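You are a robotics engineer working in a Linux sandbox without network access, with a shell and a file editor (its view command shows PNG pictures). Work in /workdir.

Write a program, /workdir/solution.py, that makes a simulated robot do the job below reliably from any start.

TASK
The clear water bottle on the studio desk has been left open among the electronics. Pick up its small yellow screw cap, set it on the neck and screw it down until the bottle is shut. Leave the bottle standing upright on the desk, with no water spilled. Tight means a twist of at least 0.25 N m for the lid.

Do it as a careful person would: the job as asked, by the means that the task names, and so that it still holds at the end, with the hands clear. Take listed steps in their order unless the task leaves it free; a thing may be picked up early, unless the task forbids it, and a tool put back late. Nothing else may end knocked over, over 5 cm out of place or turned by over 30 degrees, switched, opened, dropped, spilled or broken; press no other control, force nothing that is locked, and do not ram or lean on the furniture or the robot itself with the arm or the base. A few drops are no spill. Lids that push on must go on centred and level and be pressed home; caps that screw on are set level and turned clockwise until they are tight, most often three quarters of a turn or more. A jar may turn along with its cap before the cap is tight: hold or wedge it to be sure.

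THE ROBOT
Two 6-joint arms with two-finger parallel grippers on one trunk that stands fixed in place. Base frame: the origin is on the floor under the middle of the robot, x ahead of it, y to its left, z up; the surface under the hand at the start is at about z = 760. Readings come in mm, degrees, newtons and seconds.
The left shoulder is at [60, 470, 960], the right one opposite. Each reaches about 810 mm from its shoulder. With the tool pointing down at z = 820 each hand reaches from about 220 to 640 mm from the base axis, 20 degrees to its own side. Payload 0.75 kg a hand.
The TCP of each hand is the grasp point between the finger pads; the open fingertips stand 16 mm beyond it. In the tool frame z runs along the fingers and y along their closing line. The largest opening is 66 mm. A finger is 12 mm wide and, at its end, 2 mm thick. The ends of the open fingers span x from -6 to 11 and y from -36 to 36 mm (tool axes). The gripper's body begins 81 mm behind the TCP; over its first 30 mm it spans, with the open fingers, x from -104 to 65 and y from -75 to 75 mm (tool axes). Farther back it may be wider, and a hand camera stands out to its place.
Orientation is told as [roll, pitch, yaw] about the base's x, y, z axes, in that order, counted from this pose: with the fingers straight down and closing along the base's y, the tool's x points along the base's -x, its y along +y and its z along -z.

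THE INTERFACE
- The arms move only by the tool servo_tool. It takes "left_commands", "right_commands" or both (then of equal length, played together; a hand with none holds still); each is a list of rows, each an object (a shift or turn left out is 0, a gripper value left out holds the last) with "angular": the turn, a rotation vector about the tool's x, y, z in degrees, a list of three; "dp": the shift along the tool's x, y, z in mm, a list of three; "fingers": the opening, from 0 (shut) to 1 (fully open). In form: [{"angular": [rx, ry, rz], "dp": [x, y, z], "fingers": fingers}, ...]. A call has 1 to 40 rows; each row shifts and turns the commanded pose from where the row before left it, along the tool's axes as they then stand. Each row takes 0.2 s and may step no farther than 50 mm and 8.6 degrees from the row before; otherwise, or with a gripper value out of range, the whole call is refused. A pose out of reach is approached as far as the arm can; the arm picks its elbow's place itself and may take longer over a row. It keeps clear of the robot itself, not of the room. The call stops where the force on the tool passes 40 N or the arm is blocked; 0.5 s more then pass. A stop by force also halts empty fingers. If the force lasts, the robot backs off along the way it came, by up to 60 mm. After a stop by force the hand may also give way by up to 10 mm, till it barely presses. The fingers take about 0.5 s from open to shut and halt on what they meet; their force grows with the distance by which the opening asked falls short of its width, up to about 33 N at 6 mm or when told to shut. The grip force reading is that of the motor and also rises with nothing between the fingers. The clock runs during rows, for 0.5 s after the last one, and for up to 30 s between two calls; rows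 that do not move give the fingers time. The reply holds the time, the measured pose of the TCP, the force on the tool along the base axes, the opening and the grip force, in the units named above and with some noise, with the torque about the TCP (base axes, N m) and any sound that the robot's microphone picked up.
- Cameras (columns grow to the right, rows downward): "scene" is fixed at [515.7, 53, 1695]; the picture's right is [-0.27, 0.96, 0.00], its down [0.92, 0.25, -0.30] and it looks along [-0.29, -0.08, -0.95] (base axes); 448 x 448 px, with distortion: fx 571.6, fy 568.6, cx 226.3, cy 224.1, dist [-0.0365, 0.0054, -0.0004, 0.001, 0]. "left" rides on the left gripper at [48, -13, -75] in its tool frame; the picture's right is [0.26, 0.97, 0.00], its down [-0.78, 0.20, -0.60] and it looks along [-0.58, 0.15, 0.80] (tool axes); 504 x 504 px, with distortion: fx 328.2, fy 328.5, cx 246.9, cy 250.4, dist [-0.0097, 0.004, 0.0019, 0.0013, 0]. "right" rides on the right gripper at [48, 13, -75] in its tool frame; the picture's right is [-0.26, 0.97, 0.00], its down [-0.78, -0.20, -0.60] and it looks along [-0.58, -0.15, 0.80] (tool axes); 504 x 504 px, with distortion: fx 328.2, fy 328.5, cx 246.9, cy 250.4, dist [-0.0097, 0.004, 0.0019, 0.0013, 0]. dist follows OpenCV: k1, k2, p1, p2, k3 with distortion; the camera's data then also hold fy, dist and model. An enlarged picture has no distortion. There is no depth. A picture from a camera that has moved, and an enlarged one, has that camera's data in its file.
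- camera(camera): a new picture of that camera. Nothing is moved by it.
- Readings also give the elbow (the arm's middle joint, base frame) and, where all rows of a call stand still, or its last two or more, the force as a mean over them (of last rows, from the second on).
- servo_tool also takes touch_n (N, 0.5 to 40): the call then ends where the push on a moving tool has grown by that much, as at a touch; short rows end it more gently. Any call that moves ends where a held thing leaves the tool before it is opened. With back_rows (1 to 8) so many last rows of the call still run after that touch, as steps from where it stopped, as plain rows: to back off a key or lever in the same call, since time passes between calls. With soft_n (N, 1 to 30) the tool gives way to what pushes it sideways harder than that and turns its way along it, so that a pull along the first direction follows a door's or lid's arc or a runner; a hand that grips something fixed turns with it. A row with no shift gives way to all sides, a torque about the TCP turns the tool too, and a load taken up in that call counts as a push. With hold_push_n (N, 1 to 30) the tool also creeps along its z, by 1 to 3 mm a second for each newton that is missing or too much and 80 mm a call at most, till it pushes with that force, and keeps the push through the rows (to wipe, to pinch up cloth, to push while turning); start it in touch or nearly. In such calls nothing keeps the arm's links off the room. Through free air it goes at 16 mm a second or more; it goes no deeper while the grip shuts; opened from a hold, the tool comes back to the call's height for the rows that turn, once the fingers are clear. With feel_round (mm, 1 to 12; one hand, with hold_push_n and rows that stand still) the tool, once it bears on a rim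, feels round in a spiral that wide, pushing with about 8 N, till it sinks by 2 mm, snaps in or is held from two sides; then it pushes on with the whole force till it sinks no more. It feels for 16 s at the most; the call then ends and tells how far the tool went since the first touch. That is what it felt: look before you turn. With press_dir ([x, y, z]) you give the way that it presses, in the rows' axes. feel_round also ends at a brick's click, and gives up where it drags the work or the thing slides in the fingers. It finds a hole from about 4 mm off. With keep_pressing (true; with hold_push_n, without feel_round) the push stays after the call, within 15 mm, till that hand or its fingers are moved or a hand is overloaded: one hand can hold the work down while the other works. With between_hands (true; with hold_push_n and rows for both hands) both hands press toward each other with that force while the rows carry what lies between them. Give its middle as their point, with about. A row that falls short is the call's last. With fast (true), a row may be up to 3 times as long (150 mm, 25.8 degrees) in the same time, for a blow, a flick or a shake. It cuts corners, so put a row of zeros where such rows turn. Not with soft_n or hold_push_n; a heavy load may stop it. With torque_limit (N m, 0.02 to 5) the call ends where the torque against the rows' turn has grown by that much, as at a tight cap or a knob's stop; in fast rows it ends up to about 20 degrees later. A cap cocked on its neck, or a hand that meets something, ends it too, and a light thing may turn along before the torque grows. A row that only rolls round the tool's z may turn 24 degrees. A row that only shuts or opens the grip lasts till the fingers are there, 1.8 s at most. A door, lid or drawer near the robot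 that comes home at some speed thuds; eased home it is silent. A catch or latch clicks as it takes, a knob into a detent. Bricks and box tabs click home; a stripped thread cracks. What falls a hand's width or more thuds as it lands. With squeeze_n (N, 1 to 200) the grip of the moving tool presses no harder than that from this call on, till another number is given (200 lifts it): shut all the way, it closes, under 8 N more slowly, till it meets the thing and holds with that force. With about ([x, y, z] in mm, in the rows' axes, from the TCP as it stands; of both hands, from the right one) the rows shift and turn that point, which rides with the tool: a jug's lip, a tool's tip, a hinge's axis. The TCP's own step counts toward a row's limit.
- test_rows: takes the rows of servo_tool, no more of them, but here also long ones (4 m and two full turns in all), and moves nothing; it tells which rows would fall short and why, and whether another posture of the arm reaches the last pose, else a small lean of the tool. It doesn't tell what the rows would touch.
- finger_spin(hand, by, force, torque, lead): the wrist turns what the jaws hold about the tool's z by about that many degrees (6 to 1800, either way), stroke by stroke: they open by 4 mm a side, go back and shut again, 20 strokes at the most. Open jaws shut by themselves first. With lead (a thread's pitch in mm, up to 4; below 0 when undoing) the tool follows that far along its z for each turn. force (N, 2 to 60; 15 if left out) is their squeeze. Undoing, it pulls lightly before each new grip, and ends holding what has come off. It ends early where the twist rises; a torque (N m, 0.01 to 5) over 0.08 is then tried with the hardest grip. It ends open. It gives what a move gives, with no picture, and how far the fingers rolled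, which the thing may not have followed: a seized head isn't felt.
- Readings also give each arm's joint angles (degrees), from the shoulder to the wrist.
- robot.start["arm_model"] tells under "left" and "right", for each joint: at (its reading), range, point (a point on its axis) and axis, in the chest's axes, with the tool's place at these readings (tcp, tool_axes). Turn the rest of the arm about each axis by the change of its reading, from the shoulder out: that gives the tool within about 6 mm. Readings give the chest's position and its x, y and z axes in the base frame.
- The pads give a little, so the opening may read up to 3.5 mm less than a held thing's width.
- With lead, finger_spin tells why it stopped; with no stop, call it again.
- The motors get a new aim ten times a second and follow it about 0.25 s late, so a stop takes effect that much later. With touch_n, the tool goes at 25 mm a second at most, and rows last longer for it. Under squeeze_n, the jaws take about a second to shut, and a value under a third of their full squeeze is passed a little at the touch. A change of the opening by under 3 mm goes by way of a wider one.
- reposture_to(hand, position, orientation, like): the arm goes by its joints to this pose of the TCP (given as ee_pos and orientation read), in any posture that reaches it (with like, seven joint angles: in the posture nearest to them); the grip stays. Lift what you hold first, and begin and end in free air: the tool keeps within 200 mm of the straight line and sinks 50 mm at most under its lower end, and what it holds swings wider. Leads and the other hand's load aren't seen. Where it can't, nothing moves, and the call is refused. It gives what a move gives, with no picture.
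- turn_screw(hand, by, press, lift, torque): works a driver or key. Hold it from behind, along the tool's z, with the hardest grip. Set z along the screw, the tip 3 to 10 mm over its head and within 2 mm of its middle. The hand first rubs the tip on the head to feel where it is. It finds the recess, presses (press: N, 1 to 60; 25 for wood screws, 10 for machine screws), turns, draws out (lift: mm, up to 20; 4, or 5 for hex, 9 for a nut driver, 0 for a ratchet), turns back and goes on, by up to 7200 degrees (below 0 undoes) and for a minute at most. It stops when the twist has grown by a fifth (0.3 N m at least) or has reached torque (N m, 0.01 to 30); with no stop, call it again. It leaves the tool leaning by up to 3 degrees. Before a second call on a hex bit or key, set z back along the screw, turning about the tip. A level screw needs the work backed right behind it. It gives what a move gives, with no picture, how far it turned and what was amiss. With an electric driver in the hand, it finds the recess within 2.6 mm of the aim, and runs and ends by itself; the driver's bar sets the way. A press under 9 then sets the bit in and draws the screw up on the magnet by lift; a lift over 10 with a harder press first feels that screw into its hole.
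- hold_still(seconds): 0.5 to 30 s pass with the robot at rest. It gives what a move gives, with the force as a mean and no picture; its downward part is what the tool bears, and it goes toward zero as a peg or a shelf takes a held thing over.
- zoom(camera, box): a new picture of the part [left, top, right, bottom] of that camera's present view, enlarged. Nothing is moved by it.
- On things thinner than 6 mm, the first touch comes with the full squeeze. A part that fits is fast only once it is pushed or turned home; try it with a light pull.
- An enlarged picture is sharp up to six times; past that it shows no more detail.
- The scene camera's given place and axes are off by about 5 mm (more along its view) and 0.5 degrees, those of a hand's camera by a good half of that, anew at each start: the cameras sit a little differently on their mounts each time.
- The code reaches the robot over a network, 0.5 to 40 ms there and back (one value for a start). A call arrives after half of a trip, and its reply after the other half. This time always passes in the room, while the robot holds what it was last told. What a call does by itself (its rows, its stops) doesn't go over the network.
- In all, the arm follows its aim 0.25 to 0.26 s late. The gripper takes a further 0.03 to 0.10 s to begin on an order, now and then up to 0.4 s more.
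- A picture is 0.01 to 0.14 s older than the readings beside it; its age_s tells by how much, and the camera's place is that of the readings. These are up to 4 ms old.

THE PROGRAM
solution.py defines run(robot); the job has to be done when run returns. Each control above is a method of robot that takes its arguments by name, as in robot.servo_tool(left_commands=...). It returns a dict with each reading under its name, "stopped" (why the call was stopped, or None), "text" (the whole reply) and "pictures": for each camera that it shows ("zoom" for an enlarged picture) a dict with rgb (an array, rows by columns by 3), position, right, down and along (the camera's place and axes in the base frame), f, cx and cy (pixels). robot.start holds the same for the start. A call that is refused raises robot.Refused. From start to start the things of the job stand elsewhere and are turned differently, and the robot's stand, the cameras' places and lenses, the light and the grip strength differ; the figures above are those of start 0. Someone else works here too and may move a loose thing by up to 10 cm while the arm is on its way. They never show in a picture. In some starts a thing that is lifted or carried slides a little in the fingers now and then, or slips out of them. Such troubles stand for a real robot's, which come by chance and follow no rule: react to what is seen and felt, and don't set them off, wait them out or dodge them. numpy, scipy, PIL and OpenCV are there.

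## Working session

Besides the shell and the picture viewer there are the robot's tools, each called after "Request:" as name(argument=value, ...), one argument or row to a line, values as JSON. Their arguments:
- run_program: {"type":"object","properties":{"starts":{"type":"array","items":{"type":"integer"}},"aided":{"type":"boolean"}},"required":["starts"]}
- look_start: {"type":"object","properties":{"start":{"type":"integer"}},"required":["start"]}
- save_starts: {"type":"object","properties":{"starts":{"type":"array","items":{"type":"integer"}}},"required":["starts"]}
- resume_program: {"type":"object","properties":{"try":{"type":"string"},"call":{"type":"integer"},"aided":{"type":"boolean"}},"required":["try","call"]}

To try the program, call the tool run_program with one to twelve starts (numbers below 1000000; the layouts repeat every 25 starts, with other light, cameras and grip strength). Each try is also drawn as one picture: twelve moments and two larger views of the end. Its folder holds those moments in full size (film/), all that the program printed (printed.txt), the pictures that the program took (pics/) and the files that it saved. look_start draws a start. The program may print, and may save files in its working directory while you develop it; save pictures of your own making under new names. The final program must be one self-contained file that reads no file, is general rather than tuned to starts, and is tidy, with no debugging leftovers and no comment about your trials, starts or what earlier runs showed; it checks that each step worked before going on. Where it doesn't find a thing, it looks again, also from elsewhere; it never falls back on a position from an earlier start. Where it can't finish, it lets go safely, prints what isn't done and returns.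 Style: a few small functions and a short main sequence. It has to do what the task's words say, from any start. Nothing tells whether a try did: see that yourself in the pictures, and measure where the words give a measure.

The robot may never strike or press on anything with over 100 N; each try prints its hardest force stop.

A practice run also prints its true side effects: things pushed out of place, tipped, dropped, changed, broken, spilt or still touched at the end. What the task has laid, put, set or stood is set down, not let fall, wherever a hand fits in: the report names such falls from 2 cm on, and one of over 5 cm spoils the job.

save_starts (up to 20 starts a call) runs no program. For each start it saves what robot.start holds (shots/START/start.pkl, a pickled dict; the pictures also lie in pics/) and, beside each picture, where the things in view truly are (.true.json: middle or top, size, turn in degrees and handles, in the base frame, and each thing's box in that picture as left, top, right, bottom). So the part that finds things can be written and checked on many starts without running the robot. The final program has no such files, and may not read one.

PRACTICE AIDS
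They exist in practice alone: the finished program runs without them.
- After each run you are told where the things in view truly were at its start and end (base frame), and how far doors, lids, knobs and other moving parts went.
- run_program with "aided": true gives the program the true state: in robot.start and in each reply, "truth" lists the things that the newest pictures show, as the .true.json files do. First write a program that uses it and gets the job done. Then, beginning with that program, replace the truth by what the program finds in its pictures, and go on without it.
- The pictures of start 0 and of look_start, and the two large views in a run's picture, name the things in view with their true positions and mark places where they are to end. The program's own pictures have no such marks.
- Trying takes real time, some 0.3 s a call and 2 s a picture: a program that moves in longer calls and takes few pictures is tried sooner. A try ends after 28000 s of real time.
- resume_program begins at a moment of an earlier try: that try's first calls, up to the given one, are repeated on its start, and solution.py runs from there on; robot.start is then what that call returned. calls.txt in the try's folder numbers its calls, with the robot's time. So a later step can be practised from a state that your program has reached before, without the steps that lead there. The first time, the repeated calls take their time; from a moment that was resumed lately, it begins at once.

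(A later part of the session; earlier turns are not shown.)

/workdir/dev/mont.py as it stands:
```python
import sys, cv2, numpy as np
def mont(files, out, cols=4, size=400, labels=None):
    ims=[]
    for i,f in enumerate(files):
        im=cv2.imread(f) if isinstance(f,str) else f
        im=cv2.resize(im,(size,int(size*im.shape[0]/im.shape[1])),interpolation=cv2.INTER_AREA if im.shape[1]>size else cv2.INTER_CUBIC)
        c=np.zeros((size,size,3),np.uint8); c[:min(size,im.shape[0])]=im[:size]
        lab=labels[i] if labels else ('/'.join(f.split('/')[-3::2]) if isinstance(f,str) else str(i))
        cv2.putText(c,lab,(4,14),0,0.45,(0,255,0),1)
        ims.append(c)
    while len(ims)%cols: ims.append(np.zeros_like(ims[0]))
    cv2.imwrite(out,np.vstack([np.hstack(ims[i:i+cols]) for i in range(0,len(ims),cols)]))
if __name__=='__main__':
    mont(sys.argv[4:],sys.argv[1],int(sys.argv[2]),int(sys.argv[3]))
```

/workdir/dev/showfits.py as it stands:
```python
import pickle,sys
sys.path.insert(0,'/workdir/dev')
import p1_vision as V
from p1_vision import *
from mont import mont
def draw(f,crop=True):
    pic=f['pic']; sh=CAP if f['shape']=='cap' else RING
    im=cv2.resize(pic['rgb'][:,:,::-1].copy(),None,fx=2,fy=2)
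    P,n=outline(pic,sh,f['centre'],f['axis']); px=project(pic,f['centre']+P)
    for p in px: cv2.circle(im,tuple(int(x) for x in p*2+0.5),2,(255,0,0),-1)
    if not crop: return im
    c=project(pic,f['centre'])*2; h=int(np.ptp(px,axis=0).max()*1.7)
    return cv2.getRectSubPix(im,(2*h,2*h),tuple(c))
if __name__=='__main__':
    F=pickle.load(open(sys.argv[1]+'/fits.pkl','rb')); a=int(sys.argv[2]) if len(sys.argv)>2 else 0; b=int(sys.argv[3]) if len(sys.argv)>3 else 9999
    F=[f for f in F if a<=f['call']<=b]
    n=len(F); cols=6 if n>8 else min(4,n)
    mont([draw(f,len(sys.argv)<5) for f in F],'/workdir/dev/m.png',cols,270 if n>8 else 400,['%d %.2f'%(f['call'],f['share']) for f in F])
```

View /workdir/runs/012_start3/film.png

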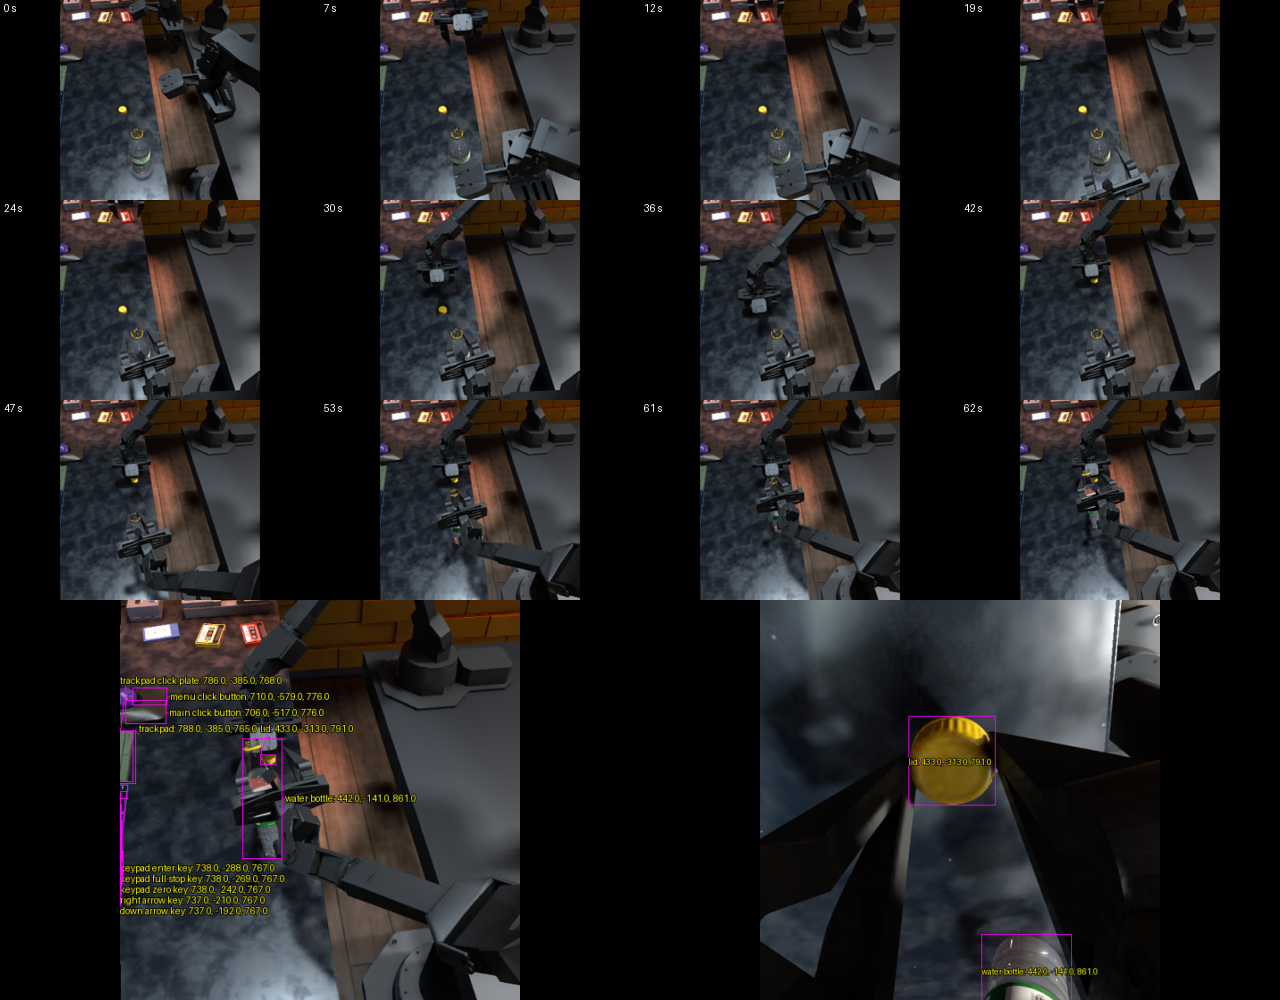

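View /workdir/runs/012_start0/film.png

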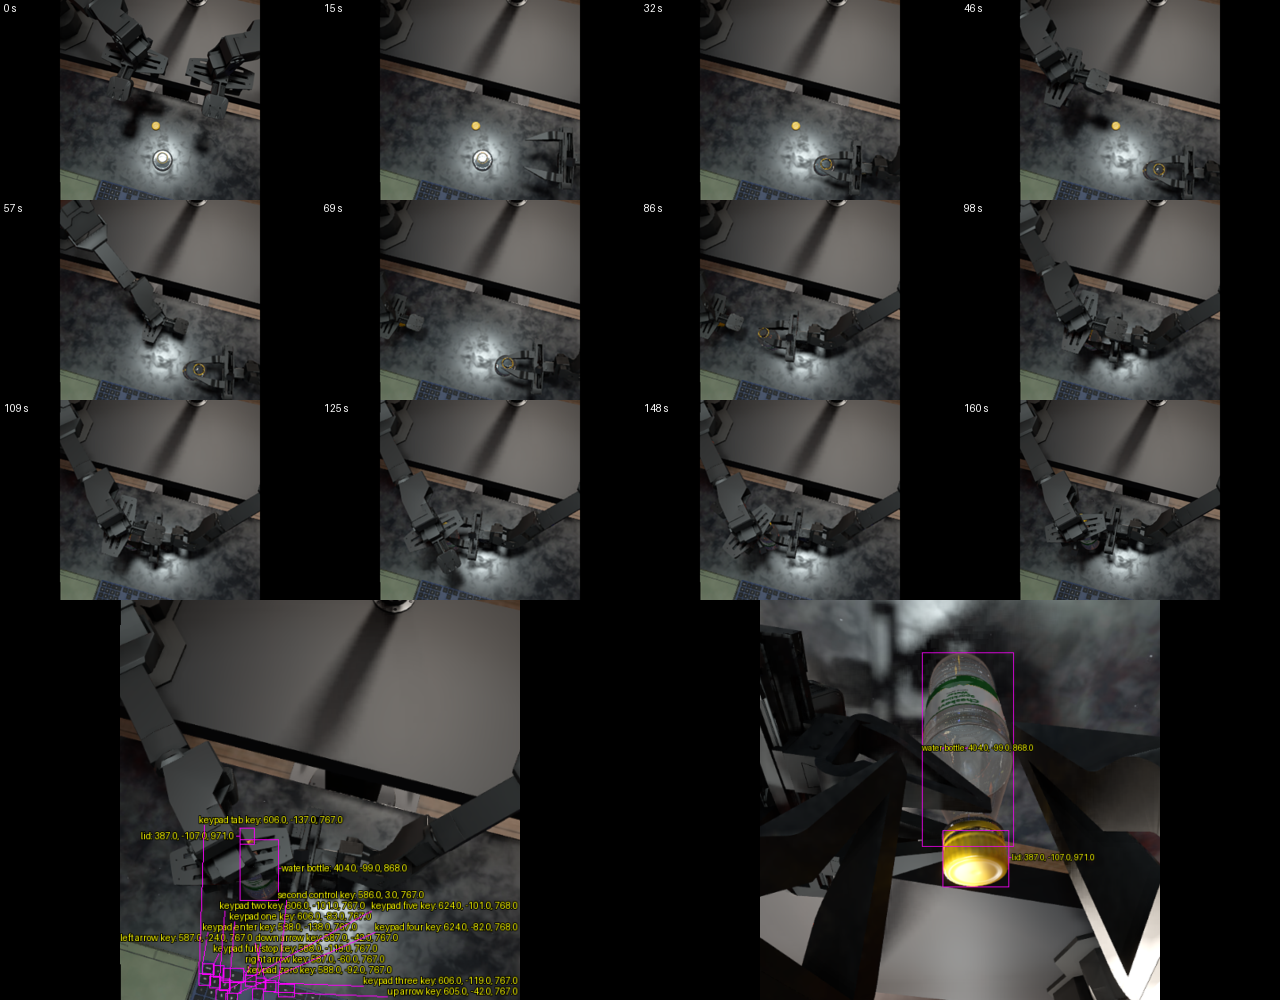

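```bash
cd /workdir; cat > dev/tl.py <<'E'
import pickle,sys,numpy as np
np.set_printoptions(precision=1, suppress=True, linewidth=200)
log=pickle.load(open(sys.argv[1]+'/calls.pkl','rb'))
side=sys.argv[2]
a=int(sys.argv[3]) if len(sys.argv)>3 else 0; b=int(sys.argv[4]) if len(sys.argv)>4 else 9999
o='left' if side=='right' else 'right'
for i,(n,k,r) in enumerate(log):
    if not a<=i<=b: continue
    if side+'_ee_pos' in r:
        rows=k.get(side+'_commands',[])
        if not rows and n=='servo_tool': continue
        print(i,len(rows),','.join(x[:4] for x in k if 'commands' not in x),np.array(r[side+'_ee_pos']),np.delete(r[side+'_joint angles'],2),'w',r[side+'_width'],'F',np.array(r[side+'_force']).round().astype(int),'Tz',r[side+'_wrist_torque'][2],'ow',r[o+'_width'],(r['stopped'] or '')[:75])
    elif 'truth' in r: print(i,' '.join('%s(%d %d %d t%s y%d f%d)' % (t['name'][:1], *t['centre'], t['tilt'], t['yaw'], t['foot_top_z'][0]) for t in r['truth'] if t['name'] in ('lid','water bottle')))
E
python3 dev/tl.py runs/012_start0 left 18 85; python3 dev/tl.py runs/012_start0 right 86 140
```

```text
18 1  [465.8  39.  934. ] [  32.2   39.2   98.1  -56.4  -62.9 -146.2] w 66.1 F [-12   8   6] Tz -0.21 ow 66.0 
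19 w(461 39 866 t0 y109 f760) l(340 -20 766 t0 y-90 f760)
20 3 sque [466.1  38.8 933.8] [  32.2   39.3   98.   -56.3  -62.9 -146.7] w 33.8 F [-7  5  6] Tz 0.03 ow 66.0 
21 3  [466.8  38.4 934.1] [  32.2   38.8   97.9  -57.3  -61.6 -144.8] w 33.8 F [ 6 -3 -9] Tz -0.11 ow 66.0 
22 2  [466.9  38.  943.2] [  32.3   37.6   97.9  -57.8  -61.  -143.5] w 31.3 F [  9  -4 -15] Tz -0.12 ow 66.0 
23 2  [466.8  38.1 954. ] [  32.3   36.6   98.   -57.5  -61.4 -144.3] w 28.3 F [ 15  -9 -13] Tz 0.07 ow 66.0 
24 3  [465.9  54.3 957.1] [  30.6   35.2  100.5  -58.4  -63.2 -144.4] w 27.1 F [ 15 -10 -14] Tz 0.32 ow 66.0 
25 3  [464.9  74.3 955.1] [  28.2   34.1  103.2  -59.9  -65.6 -145.2] w 26.8 F [ 13  -8 -15] Tz 0.01 ow 66.0 
26 2  [467.   88.7 955.1] [  26.4   33.4  104.5  -61.5  -66.6 -145.1] w 26.7 F [ 14  -9 -14] Tz 0.36 ow 66.0 
27 3  [465.7 106.  953.6] [  24.3   32.4  107.   -62.2  -68.4 -145.6] w 26.1 F [ 14  -7 -14] Tz 0.3 ow 66.0 
28 3  [466.3 123.8 956.3] [  21.9   31.2  108.5  -64.5  -69.9 -145.5] w 26.3 F [ 13  -6 -14] Tz 0.29 ow 66.0 
29 3  [465.8 141.5 954.3] [  19.6   30.8  110.2  -66.1  -71.9 -145.7] w 26.2 F [ 14  -6 -14] Tz 0.34 ow 66.0 
30 20 hold,pres [464.6 142.3 945.5] [  19.5   32.9  110.3  -64.7  -74.5 -150.1] w 25.8 F [-6  2  5] Tz 0.09 ow 66.0 
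31 3 sque [464.6 142.3 945.6] [  19.5   32.9  110.3  -64.7  -74.5 -150.1] w 65.7 F [-2  0  0] Tz 0.09 ow 66.0 
32 w(464 146 866 t0 y114 f760)
33 2  [469.2 146.3 933.6] [  18.9   33.1  110.3  -66.1  -71.7 -148.4] w 65.7 F [-4  1  4] Tz -0.07 ow 66.0 
34 w(464 146 866 t0 y114 f760)
35 3 sque [469.1 146.9 932.2] [  18.8   33.2  110.2  -66.4  -71.6 -148.3] w 34.4 F [-10   2   6] Tz 0.23 ow 66.0 
38 w(464 146 867 t0 y114 f760) l(340 -20 766 t0 y-90 f760)
42 w(465 146 867 t0 y114 f760) l(340 -20 766 t0 y-90 f760)
45 w(465 146 867 t0 y114 f760) l(340 -20 766 t0 y-90 f760)
48 w(465 146 867 t0 y114 f760) l(340 -20 766 t0 y-90 f760)
52 w(465 146 867 t0 y114 f760) l(340 -20 766 t0 y-90 f760)
55 w(465 146 867 t0 y114 f760) l(336 -27 778 t3 y-90 f771)
57 3  [469.6 147.  932.7] [  18.9   32.5  110.3  -66.9  -70.3 -146.4] w 34.0 F [ 12  -5 -12] Tz -0.12 ow 30.1 
58 2  [468.8 146.9 946.8] [  18.9   30.6  110.4  -67.6  -70.1 -145.1] w 28.4 F [ 10  -5 -14] Tz 0.15 ow 30.1 
59 1  [467.5 147.2 949.5] [  18.8   30.5  110.4  -67.8  -70.8 -145. ] w 24.4 F [  4  -3 -14] Tz 0.14 ow 30.1 
60 3  [464.7 131.6 952.8] [  21.1   30.5  109.9  -65.3  -69.5 -146.1] w 24.1 F [ -2   3 -12] Tz -0.33 ow 30.1 
61 3  [462.7 109.5 957.2] [  24.2   30.5  108.4  -63.1  -66.7 -146.2] w 23.9 F [-4  3 -9] Tz -0.28 ow 30.1 
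62 3  [458.2  93.1 962.5] [  26.5   30.4  107.5  -61.2  -65.4 -146.3] w 23.8 F [-9  7 -1] Tz -0.28 ow 30.1 
63 3  [455.2  74.4 955.8] [  29.2   31.7  106.2  -59.   -63.2 -146.8] w 23.8 F [-12   8   2] Tz -0.35 ow 30.1 
64 3  [452.   57.  951.1] [  31.4   33.1  104.5  -57.3  -61.7 -147.1] w 23.8 F [-11   9   2] Tz -0.28 ow 30.1 
65 3  [448.1  38.4 952.3] [  33.8   34.   102.6  -55.6  -60.1 -147. ] w 23.8 F [-12  10   2] Tz -0.31 ow 30.1 
66 3  [444.5  19.2 951.7] [  36.3   35.1  100.6  -53.4  -58.1 -147. ] w 23.8 F [-12  10   1] Tz -0.28 ow 30.1 
67 3  [441.1   1.2 951.6] [  38.4   36.    98.3  -52.4  -55.8 -147. ] w 23.8 F [-12  11   1] Tz -0.28 ow 30.1 
68 3  [438.1 -16.3 951.5] [  40.5   37.1   96.1  -50.5  -53.7 -147.1] w 23.8 F [-12  12   2] Tz -0.26 ow 30.1 
69 3  [435.4 -34.1 951.2] [  42.4   38.7   93.3  -49.1  -52.3 -147.2] w 23.8 F [-12  12   1] Tz -0.24 ow 30.1 
70 3  [430.6 -53.4 951.4] [  44.4   40.1   90.4  -48.2  -50.1 -147.1] w 23.8 F [-11  13   1] Tz -0.25 ow 30.1 
71 3  [427.6 -71.7 951.3] [  46.2   41.7   87.   -47.4  -47.9 -146.3] w 23.8 F [-12  14   1] Tz -0.26 ow 30.1 
72 3  [425.2 -89.9 951.8] [  47.9   43.4   83.3  -46.9  -45.5 -145.5] w 23.8 F [-12  16   2] Tz -0.27 ow 30.1 
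73 20 hold,pres [426.5 -91.2 949.9] [  48.    44.3   82.8  -45.6  -46.3 -146.4] w 24.0 F [-8  9  6] Tz 0.1 ow 30.1 
74 3 sque [426.5 -91.2 949.9] [  48.    44.3   82.8  -45.6  -46.3 -146.4] w 65.7 F [0 0 0] Tz -0.1 ow 30.1 
75 w(420 -83 866 t0 y115 f760) l(404 -283 794 t1 y-91 f787)
76 2  [424.5 -83.3 938.8] [  47.4   44.3   84.8  -46.2  -47.7 -147.9] w 65.7 F [ 2 -3  4] Tz 0.1 ow 30.1 
77 1  [424.7 -80.3 933.6] [  47.    44.3   85.2  -47.2  -47.6 -146.9] w 65.7 F [ 2 -2  3] Tz -0.13 ow 30.1 
78 w(420 -83 866 t0 y115 f760) l(404 -283 794 t0 y-91 f787)
79 3 sque [424.7 -80.3 933.5] [  47.    44.3   85.2  -47.1  -47.6 -147.1] w 34.5 F [-5  2  7] Tz 0.25 ow 30.1 
82 w(420 -83 867 t0 y115 f760) l(407 -214 1020 t1 y-89 f1013)
83 w(420 -83 867 t0 y115 f760) l(407 -214 1020 t1 y-89 f1013)
86 w(420 -83 867 t0 y115 f760) l(417 -74 991 t0 y-89 f985)
87 w(420 -83 867 t0 y115 f760) l(417 -74 991 t0 y-89 f985)
88 2  [423.4 -84.  998.2] [ 47.   41.9  37.8  -0.7 103.1 -43.2] w 30.1 F [7 8 6] Tz -0.04 ow 34.5 
89 1  [424.  -86.2 996.8] [ 46.7  41.9  38.   -0.6 103.3 -43.4] w 30.1 F [-5 -4 -3] Tz -0.05 ow 34.5 
90 1  [423.5 -87.7 998.4] [ 46.7  41.9  37.6  -0.6 103.9 -43.4] w 30.1 F [-19 -20  -9] Tz -0.05 ow 33.9 
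91 1  [ 424.7  -86.7 1001.1] [ 46.7  42.   37.   -0.6 104.  -43.4] w 30.1 F [ 0 -2  2] Tz -0.01 ow 33.9 
92 1  [424.6 -86.4 997.9] [ 46.7  42.   37.6  -0.6 103.5 -43.4] w 30.1 F [-7 -7 -3] Tz -0.02 ow 33.9 
93 1  [424.3 -86.7 997.9] [ 46.7  42.   37.6  -0.6 103.6 -43.4] w 30.1 F [-7 -8 -3] Tz -0.01 ow 33.9 
94 w(420 -83 867 t0 y115 f760) l(422 -83 985 t1 y-89 f978)
95 w(420 -83 867 t0 y115 f760) l(422 -83 985 t1 y-89 f978)
96 1  [423.  -86.3 999.9] [ 46.8  42.   37.2  -0.6 104.1 -43.3] w 30.1 F [-18 -20 -10] Tz 0.01 ow 33.9 
97 1  [ 423.4  -85.5 1000.7] [ 46.8  42.1  36.9  -0.6 104.1 -43.3] w 30.1 F [-20 -23 -10] Tz 0.04 ow 33.9 
98 1  [423.7 -84.5 999.2] [ 46.9  42.   37.3  -0.6 103.5 -43.3] w 30.1 F [7 6 6] Tz 0.01 ow 33.9 
99 1  [423.3 -85.7 995.6] [ 46.9  42.   38.   -0.8 103.4 -43.3] w 30.1 F [-8 -8 -4] Tz 0.02 ow 33.9 
100 1  [422.8 -85.8 998.1] [ 46.9  42.1  37.4  -0.6 104.  -43.8] w 30.1 F [-13 -13  -7] Tz -0.05 ow 33.9 
101 1  [423.5 -85.1 998.2] [ 46.9  42.   37.5  -0.6 103.6 -43.6] w 30.1 F [5 5 3] Tz 0.04 ow 33.9 
102 1  [422.9 -86.  998.7] [ 46.8  42.1  37.2  -0.6 104.  -43.4] w 30.1 F [-16 -19 -10] Tz 0.08 ow 33.9 
103 1  [423.7 -85.1 998.8] [ 46.8  42.1  37.3  -0.6 103.7 -43.2] w 30.1 F [3 4 2] Tz -0.01 ow 33.9 
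104 1  [423.9 -85.6 998.9] [ 46.8  42.1  37.2  -0.6 103.8 -43.1] w 30.1 F [-10  -9  -4] Tz 0.04 ow 33.9 
105 w(420 -83 867 t0 y115 f760) l(421 -83 986 t1 y-89 f979)
106 w(420 -83 867 t0 y115 f760) l(421 -83 986 t1 y-89 f979)
107 10 hold [424.1 -85.5 985.9] [ 46.8  41.2  41.3  -0.6 100.5 -43. ] w 30.1 F [-9 -8 -5] Tz -0.01 ow 33.9 
108 16 hold [430.3 -87.2 987. ] [  46.4   40.2   42.9   -1.1   98.2 -161.4] w 0.0 F [9 9 5] Tz 0.01 ow 33.6 stopped in row 16 (right hand): the held thing left the tool; the commanded
109 15 hold,torq [435.4 -91.4 978.7] [ 45.8  39.6  45.6  -1.6  95.6 -41.7] w 0.0 F [20 16 12] Tz 0.02 ow 33.5 
110 11 torq [439.5 -97.2 978.7] [45.2 39.5 45.8 -1.9 95.9 -1.7] w 0.0 F [ 3 -4  1] Tz 0.12 ow 33.3 
111 12 torq [439.1 -96.9 978.7] [45.2 39.5 45.8 -1.9 95.9 38.6] w 0.0 F [ -7 -16  -5] Tz 0.06 ow 32.8 
112 12 torq [441.8 -99.3 978. ] [45.  39.4 46.1 -2.2 95.5 78.4] w 0.0 F [18  8 12] Tz 0.12 ow 32.8 
113 12 torq [436.2 -94.7 978.5] [ 45.5  39.4  46.   -1.5  95.7 118.6] w 0.0 F [ -9 -15  -4] Tz 0.06 ow 33.0 
114 12 torq [437.1 -94.9 978.7] [ 45.5  39.4  45.9  -1.7  95.7 158.1] w 0.0 F [ -4 -12  -3] Tz 0.07 ow 33.0 
115 3 sque [ 451.5 -109.8  979.4] [ 43.8  39.4  45.8  -3.2  95.8 157.6] w 48.2 F [ -3 -16  -6] Tz 0.23 ow 32.6 
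116 3  [ 450.4 -109.   979.5] [ 43.9  39.4  45.9  -2.9  95.8 157.7] w 47.1 F [  5 -25  -2] Tz 0.4 ow 32.6 
117 2  [ 450.8 -109.5  979.5] [ 43.8  39.5  45.7  -3.   95.9 157.6] w 50.3 F [4 2 2] Tz 0.0 ow 32.3 stopped in row 2 (right hand): the force on the tool passed its limit at 40
118 3  [ 449.4 -108.1  979.3] [ 44.   39.5  45.8  -2.8  96.  157.6] w 45.6 F [  1 -12  -1] Tz 0.24 ow 32.3 
119 2  [ 448.2 -107.2  979.3] [ 44.1  39.4  45.8  -2.9  96.  157.6] w 45.0 F [  5 -19   0] Tz 0.39 ow 32.3 
120 2  [ 447.6 -106.4  979.6] [ 44.2  39.4  45.8  -2.8  95.9 157.6] w 44.3 F [  6 -25   0] Tz 0.44 ow 32.3 
121 2  [ 448.4 -105.7  980.1] [ 44.2  39.7  45.2  -2.8  96.1 157.5] w 47.3 F [5 3 2] Tz 0.06 ow 32.3 stopped in row 2 (right hand): the force on the tool passed its limit at 40
122 2  [ 446.6 -104.5  979.7] [ 44.3  39.6  45.4  -2.5  96.1 157.7] w 43.7 F [ 4 -4  2] Tz 0.06 ow 32.3 
123 2  [ 445.8 -104.2  979.8] [ 44.4  39.3  46.   -2.5  95.8 157.7] w 42.8 F [26  8 14] Tz 0.24 ow 32.3 
124 2  [ 444.6 -103.8  979.8] [ 44.5  39.2  46.   -2.5  95.8 157.7] w 41.9 F [ 14 -11   5] Tz 0.43 ow 32.3 
125 2  [ 443.6 -102.5  980.3] [ 44.6  39.4  45.7  -2.3  96.  157.9] w 42.6 F [ -4 -29  -2] Tz 0.11 ow 32.3 
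126 2  [404.3 -62.2 980. ] [ 49.6  39.5  45.4   0.8  95.6 159.5] w 44.3 F [-14 -17  -4] Tz 0.0 ow 31.6 
127 5  [427.5 -81.6 979.9] [ 46.8  39.6  45.3  -0.6  95.4 158.6] w 44.7 F [ 1 11  8] Tz -0.16 ow 31.6 
128 2  [435.8 -90.4 980. ] [ 45.7  39.6  45.3  -1.   95.6 158.6] w 44.6 F [ 1 10  7] Tz -0.29 ow 31.1 
129 1  [ 447.2 -107.6  977.9] [ 44.2  39.6  45.7  -2.8  96.3 157.3] w 44.2 F [3 4 5] Tz -0.05 ow 31.2 
130 2  [ 447.  -107.1  977.7] [ 44.3  39.6  45.8  -3.   96.2 157.4] w 43.4 F [12  3 11] Tz 0.07 ow 31.2 
131 2  [435.4 -92.7 978.4] [ 45.9  39.9  45.2  -2.   96.2 158.5] w 43.5 F [-15 -20  -8] Tz -0.03 ow 31.0 
132 17  [437.1 -91.2 979.5] [  45.8   40.    44.8   -1.9   95.9 -164.3] w 43.6 F [ 6 -1  5] Tz -0.18 ow 27.8 
133 w(404 -99 868 t11 y114 f758) l(387 -107 971 t11 y114 f962)
```

```bash
cd /workdir; python3 dev/tl.py runs/012_start1 left 18 100 | grep -n "w(\|sque\|hold"; python3 dev/tl.py runs/012_start1 right 105 170; python3 - <<'E'
import pickle,cv2,sys
sys.path.insert(0,'dev')
from mont import mont
ims=[];lab=[]
for s,n in ((0,5),(1,7)):
    log=pickle.load(open(f'runs/012_start{s}/calls.pkl','rb'))
    z=[(i,r['pictures']['zoom']['rgb'][:,:,::-1].copy()) for i,(nm,k,r) in enumerate(log) if nm=='zoom'][-n:]
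    ims+=[x[1] for x in z]; lab+=['%d:%d'%(s,x[0]) for x in z]
mont(ims,'dev/m.png',6,270,lab)
E
```

```text
1:18 3 sque [378.5  59.3 927.5] [  37.1   29.6  119.2  -48.   -65.7 -153.7] w 33.4 F [-5  6  3] Tz -0.21 ow 66.0 
11:28 20 hold,pres [375.8 181.9 935.3] [  18.    23.5  132.7  -64.   -78.6 -155.8] w 29.0 F [-3 -1  4] Tz 0.19 ow 66.0 
12:29 3 sque [375.8 182.3 935. ] [  17.9   23.5  132.7  -64.2  -78.6 -155.8] w 65.7 F [-5  1  3] Tz -0.03 ow 66.0 
13:30 w(354 168 866 t0 y20 f760) l(340 -20 766 t0 y-90 f760)
15:32 w(354 168 866 t0 y20 f760) l(340 -20 766 t0 y-90 f760)
16:33 3 sque [377.1 176.4 925.7] [  19.2   23.6  132.4  -63.6  -75.3 -155. ] w 35.1 F [-6  3  3] Tz -0.12 ow 66.0 
17:36 w(353 167 867 t0 y20 f760) l(340 -20 766 t0 y-90 f760)
18:39 w(353 167 867 t0 y20 f760) l(340 -20 766 t0 y-90 f760)
19:42 w(353 167 867 t0 y20 f760) l(340 -20 766 t0 y-90 f760)
20:45 w(353 167 867 t0 y20 f760) l(340 -20 766 t0 y-90 f760)
21:52 w(354 167 867 t0 y20 f760) l(340 -20 766 t0 y-90 f760)
22:55 w(354 167 867 t0 y20 f760) l(334 -25 780 t2 y-90 f773)
37:71 20 hold,pres [378.8 -63.3 931.3] [  50.2   38.4   98.2  -38.5  -50.6 -151. ] w 31.0 F [-7 10  5] Tz 0.02 ow 30.3 
38:72 3 sque [379.2 -63.4 931.5] [  50.2   38.4   98.2  -38.3  -50.6 -151.4] w 65.9 F [-7  9  6] Tz 0.08 ow 30.3 
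39:73 w(352 -71 866 t0 y21 f760) l(368 -250 794 t2 y-89 f787)
42:76 w(352 -71 866 t0 y21 f760) l(368 -250 794 t2 y-89 f787)
43:77 3 sque [378.7 -62.5 924.6] [  49.9   38.5   98.   -40.7  -49.4 -149.4] w 35.4 F [-6  7  5] Tz -0.01 ow 30.3 
44:80 w(352 -71 867 t0 y21 f760) l(368 -183 1015 t0 y-91 f1008)
45:81 w(352 -71 867 t0 y21 f760) l(369 -182 1015 t0 y-91 f1008)
46:85 w(352 -71 867 t0 y21 f760) l(361 -61 999 t1 y-88 f993)
47:86 w(352 -71 867 t0 y21 f760) l(361 -61 999 t1 y-88 f992)
48:100 w(353 -71 867 t0 y21 f760) l(350 -71 987 t5 y-88 f979)
105 1  [ 349.6  -71.9 1002.6] [ 52.3  31.5  55.4   4.1  97.4 -37.7] w 30.3 F [-12 -15  -8] Tz -0.09 ow 35.4 
106 1  [ 350.5  -71.5 1004.9] [ 52.3  31.5  54.9   4.1  97.5 -37.7] w 30.3 F [-12 -16  -8] Tz -0.06 ow 35.4 
107 1  [ 351.1  -70.6 1005.2] [ 52.3  31.5  54.9   4.1  97.3 -37.4] w 30.3 F [-2 -4  0] Tz 0.08 ow 35.4 
108 1  [ 351.7  -69.8 1004.6] [ 52.3  31.5  54.9   4.1  97.  -37.3] w 30.3 F [ 8 11  7] Tz 0.08 ow 35.4 
109 1  [ 350.5  -69.9 1004.5] [ 52.4  31.5  55.    4.1  97.2 -37.3] w 30.3 F [-2 -2 -1] Tz -0.08 ow 35.4 
110 1  [ 349.2  -71.  1002.3] [ 52.4  31.5  55.4   4.1  97.2 -37.4] w 30.3 F [10 11  6] Tz 0.01 ow 35.4 
111 1  [ 349.   -70.9 1003.5] [ 52.4  31.5  55.2   4.1  97.5 -37.4] w 30.3 F [-12 -16  -9] Tz -0.12 ow 35.4 
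112 1  [ 349.1  -70.8 1003.7] [ 52.4  31.5  55.1   4.1  97.5 -37.7] w 30.3 F [ -9 -11  -6] Tz 0.0 ow 35.4 
113 1  [ 349.8  -70.3 1004. ] [ 52.4  31.5  55.1   4.   97.3 -37.5] w 30.3 F [-4 -5 -2] Tz 0.04 ow 35.4 
114 w(353 -71 867 t0 y21 f760) l(352 -71 983 t5 y-88 f975)
115 w(353 -71 867 t0 y21 f760) l(352 -71 983 t5 y-88 f975)
116 w(353 -71 867 t0 y21 f760) l(352 -71 983 t5 y-88 f975)
117 w(353 -71 867 t0 y21 f760) l(352 -71 983 t5 y-88 f975)
118 w(353 -71 867 t0 y21 f760) l(352 -71 983 t5 y-88 f975)
119 w(353 -71 867 t0 y21 f760) l(352 -71 983 t5 y-88 f975)
120 1  [ 350.   -70.1 1004.3] [ 52.4  31.5  55.    4.   97.2 -37.5] w 30.3 F [-3 -3 -2] Tz 0.08 ow 35.4 
121 1  [ 350.1  -70.1 1004.3] [ 52.4  31.5  55.    4.   97.2 -37.5] w 30.3 F [-1 -2 -1] Tz 0.05 ow 35.4 
122 1  [ 350.4  -70.5 1009.9] [ 52.4  31.5  54.    4.   98.2 -37.5] w 30.3 F [-16 -19  -9] Tz -0.02 ow 35.4 
123 1  [ 352.2  -69.7 1010. ] [ 52.3  31.5  53.9   4.   97.8 -37.5] w 30.3 F [2 5 8] Tz -0.02 ow 35.4 
124 1  [ 351.   -71.3 1003. ] [ 52.3  31.5  55.2   4.   97.2 -37.5] w 30.3 F [4 6 7] Tz 0.03 ow 35.4 
125 1  [ 350.9  -71.4 1002.5] [ 52.3  31.5  55.3   4.   97.2 -37.5] w 30.3 F [-3 -4  1] Tz -0.02 ow 35.4 
126 1  [ 349.3  -71.3 1002.7] [ 52.4  31.5  55.3   4.   97.4 -37.4] w 30.3 F [-11 -15  -8] Tz 0.02 ow 35.3 
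127 1  [ 349.5  -71.2 1004.9] [ 52.4  31.5  54.9   4.   97.8 -37.4] w 30.3 F [-14 -20  -8] Tz 0.01 ow 35.3 
128 1  [ 349.9  -70.1 1004.7] [ 52.4  31.5  54.8   4.2  97.5 -37.4] w 30.3 F [6 8 7] Tz -0.02 ow 35.3 
129 1  [ 349.9  -70.1 1004.5] [ 52.4  31.5  54.9   4.2  97.4 -37.4] w 30.3 F [7 8 7] Tz 0.01 ow 35.3 
130 1  [ 350.   -70.1 1004.2] [ 52.4  31.6  54.9   4.2  97.4 -37.4] w 30.3 F [7 8 7] Tz -0.01 ow 35.3 
131 1  [ 349.1  -71.7 1004.4] [ 52.4  31.5  54.9   4.   97.9 -37.4] w 30.3 F [-15 -19  -8] Tz 0.03 ow 35.3 
132 1  [ 350.8  -71.1 1004.8] [ 52.4  31.6  54.8   3.8  97.6 -37.4] w 30.3 F [4 6 6] Tz 0.03 ow 35.3 
133 1  [ 350.2  -70.7 1004.8] [ 52.3  31.6  54.8   4.2  97.6 -37.4] w 30.3 F [-11 -13  -5] Tz 0.0 ow 35.3 
134 w(353 -72 867 t0 y21 f760) l(352 -72 984 t5 y-88 f976)
135 w(353 -72 867 t0 y21 f760) l(352 -72 984 t5 y-88 f976)
136 10 hold [351.3 -70.4 993.9] [ 52.4  31.3  57.3   3.9  94.9 -37.4] w 30.3 F [-3 -6  0] Tz -0.04 ow 35.3 
137 16 hold [355.4 -72.6 993.4] [  51.9   30.7   58.3    3.7   93.6 -149.1] w 0.4 F [-5 -5 -3] Tz 0.01 ow 34.9 stopped in row 16 (right hand): the held thing left the tool; the commanded
138 15 hold,torq [360.3 -75.3 982.4] [ 51.4  30.5  60.8   3.2  91.  -29. ] w 0.4 F [17 15 11] Tz 0.08 ow 34.9 
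139 11 torq [363.9 -78.9 981.9] [51.  30.5 60.9  2.8 91.  11.1] w 0.4 F [13  7  8] Tz 0.11 ow 34.9 
140 12 torq [358.  -74.9 980.9] [51.6 30.4 61.2  3.4 90.8 51.2] w 0.4 F [ -8 -14  -7] Tz 0.04 ow 34.8 
141 12 torq [358.  -74.8 981.4] [51.6 30.4 61.1  3.4 90.9 91.2] w 0.4 F [-2 -6 -3] Tz 0.03 ow 34.8 
142 12 torq [355.7 -73.8 979.4] [ 51.8  30.4  61.5   3.6  90.7 131.3] w 0.4 F [5 4 1] Tz 0.04 ow 34.8 
143 3 sque [362.2 -77.6 980. ] [ 51.2  30.4  61.3   2.9  90.5 131.3] w 49.0 F [11  6  3] Tz 0.01 ow 34.2 
144 1  [361.7 -77.1 980.1] [ 51.3  30.4  61.4   3.   90.5 131.3] w 48.7 F [11  1  2] Tz 0.08 ow 34.2 
145 1  [356.7 -73.2 980.5] [ 51.7  30.4  61.4   3.8  90.5 131.3] w 48.6 F [11  1  3] Tz 0.12 ow 34.2 
146 15  [338.4 -66.8 983.8] [  53.3   30.1   61.3    5.1   92.1 -163. ] w 50.4 F [-2  0  9] Tz -0.47 ow 30.6 
147 w(363 -69 868 t6 y27 f759) l(374 -64 974 t7 y-15 f965)
148 4  [368.9 -68.4 986.5] [  51.    30.1   60.6    3.7   88.  -167.1] w 50.0 F [-12 -17  -5] Tz -0.02 ow 29.4 
149 1  [373.6 -69.2 988.4] [  50.5   30.1   60.2    3.7   87.8 -166.9] w 50.0 F [-13 -15  -7] Tz 0.02 ow 29.0 
150 1  [373.5 -69.7 988.9] [  50.6   30.1   60.1    3.4   88.  -165.8] w 50.0 F [-13 -16  -7] Tz 0.03 ow 28.9 
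151 1  [371.7 -69.  992. ] [  50.8   30.2   59.5    3.4   88.7 -165.6] w 50.0 F [-15 -19  -7] Tz -0.07 ow 28.9 
152 1  [371.5 -68.5 991.2] [  50.9   30.2   59.6    3.4   88.5 -165.7] w 50.0 F [4 5 7] Tz -0.02 ow 28.9 
153 1  [370.5 -69.2 985.5] [  50.9   30.2   60.7    3.5   87.8 -165.9] w 50.0 F [7 8 6] Tz -0.02 ow 28.9 
154 1  [370.2 -69.4 985.9] [  50.9   30.2   60.6    3.5   88.  -165.9] w 50.0 F [-13 -17  -8] Tz -0.05 ow 28.9 
155 1  [370.  -68.3 989.3] [  50.9   30.2   60.     3.7   88.5 -165.9] w 50.0 F [-13 -16  -7] Tz -0.02 ow 28.9 
156 1  [370.3 -68.5 990. ] [  50.8   30.2   59.8    3.7   88.5 -165.9] w 50.0 F [-14 -16  -7] Tz -0.07 ow 28.9 
157 1  [370.4 -68.5 990.1] [  50.8   30.2   59.8    3.7   88.5 -165.9] w 50.0 F [-8 -8 -2] Tz -0.03 ow 28.9 
158 1  [371.7 -68.8 989.6] [  50.8   30.3   59.7    3.4   88.5 -166.1] w 50.0 F [-10 -12  -2] Tz 0.02 ow 28.9 
159 w(350 -76 867 t1 y24 f759) l(348 -78 973 t1 y-18 f966)
```

View /workdir/dev/m.png

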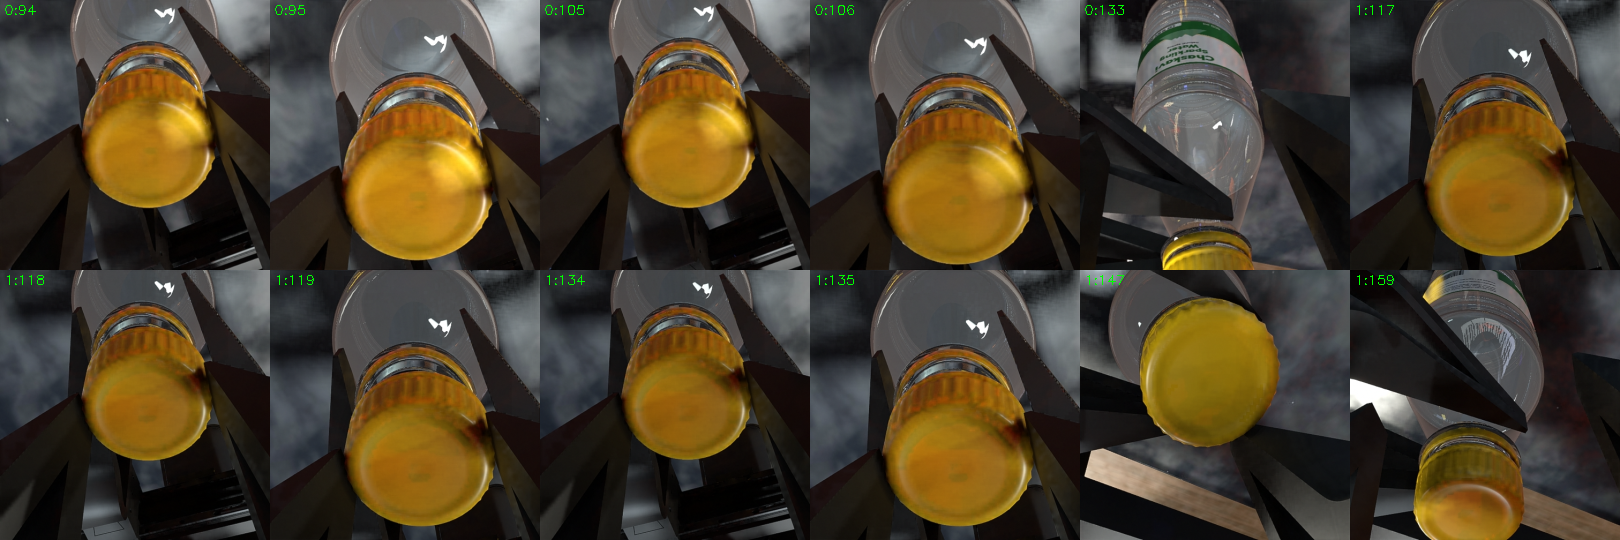

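```bash
cd /workdir; python3 dev/tl.py runs/012_start1 right 78 102; python3 dev/showfits.py runs/012_start2
```

```text
78 8  [ 367.2 -251.  1018.4] [ 33.    5.3  91.6   4.7  85.5 -57.8] w 30.3 F [ 0  1 -9] Tz 0.0 ow 35.4 
79 3  [ 365.  -181.5 1030. ] [ 41.2  11.7  80.8   4.6  87.3 -49.2] w 30.3 F [-13 -12  -7] Tz -0.04 ow 35.4 
80 w(352 -71 867 t0 y21 f760) l(368 -183 1015 t0 y-91 f1008)
81 w(352 -71 867 t0 y21 f760) l(369 -182 1015 t0 y-91 f1008)
82 4  [ 359.3  -65.4 1035.9] [ 51.8  30.5  50.6   4.4  98.  -37.8] w 30.4 F [-15 -20 -10] Tz 0.06 ow 35.4 
83 2  [ 359.7  -59.2 1028. ] [ 52.3  30.9  51.4   4.2  96.  -37.4] w 30.4 F [2 2 7] Tz 0.08 ow 35.4 
84 1  [ 358.1  -61.5 1020. ] [ 52.4  30.9  52.8   3.8  95.7 -37.3] w 30.3 F [5 6 7] Tz 0.06 ow 35.4 
85 w(352 -71 867 t0 y21 f760) l(361 -61 999 t1 y-88 f993)
86 w(352 -71 867 t0 y21 f760) l(361 -61 999 t1 y-88 f992)
87 2  [ 351.   -67.8 1010.7] [ 52.6  31.   54.6   3.8  96.8 -37. ] w 30.3 F [2 2 5] Tz 0.02 ow 35.4 
88 1  [ 347.6  -69.1 1006.2] [ 52.7  31.1  55.2   4.1  97.2 -37. ] w 30.3 F [2 3 5] Tz -0.06 ow 35.4 
89 1  [ 347.3  -69.5 1005.4] [ 52.7  31.2  55.4   4.1  97.2 -37. ] w 30.3 F [-1 -1  2] Tz -0.01 ow 35.4 
90 1  [ 347.5  -70.7 1004.8] [ 52.7  31.3  55.2   3.9  97.6 -37.3] w 30.3 F [-11 -14  -6] Tz -0.04 ow 35.4 
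91 1  [ 348.6  -69.2 1004.4] [ 52.7  31.4  55.2   3.9  97.2 -37.3] w 30.3 F [5 7 5] Tz -0.01 ow 35.4 
92 1  [ 348.2  -69.7 1004.7] [ 52.7  31.4  55.1   3.9  97.4 -37.3] w 30.3 F [-10 -15  -9] Tz -0.04 ow 35.4 
93 1  [ 347.8  -69.  1010.9] [ 52.7  31.3  54.    4.1  98.3 -36.9] w 30.3 F [-13 -18  -8] Tz -0.02 ow 35.4 
94 1  [ 348.2  -68.4 1010.1] [ 52.7  31.4  54.1   4.1  97.9 -36.9] w 30.3 F [5 7 7] Tz 0.03 ow 35.4 
95 1  [ 348.4  -68.1 1007.8] [ 52.7  31.4  54.5   4.1  97.5 -36.9] w 30.3 F [4 7 7] Tz 0.02 ow 35.4 
96 1  [ 348.8  -69.7 1005.6] [ 52.6  31.4  54.9   3.9  97.5 -37.4] w 30.3 F [ -9 -10  -4] Tz -0.05 ow 35.4 
97 1  [ 348.6  -70.4 1007.2] [ 52.6  31.4  54.6   3.9  98.  -37.4] w 30.3 F [-15 -20  -9] Tz -0.06 ow 35.4 
98 1  [ 348.4  -69.9 1007.3] [ 52.6  31.4  54.5   4.1  97.9 -37.3] w 30.3 F [-6 -6 -1] Tz 0.05 ow 35.4 
99 1  [ 348.4  -69.8 1007.5] [ 52.6  31.4  54.5   4.1  97.9 -37.2] w 30.3 F [-10 -11  -4] Tz 0.07 ow 35.4 
100 w(353 -71 867 t0 y21 f760) l(350 -71 987 t5 y-88 f979)
101 w(353 -71 867 t0 y21 f760) l(350 -71 987 t5 y-88 f979)
102 1  [ 350.4  -68.6 1007.3] [ 52.5  31.4  54.5   4.1  97.3 -37.2] w 30.3 F [3 6 7] Tz 0.02 ow 35.4 
```

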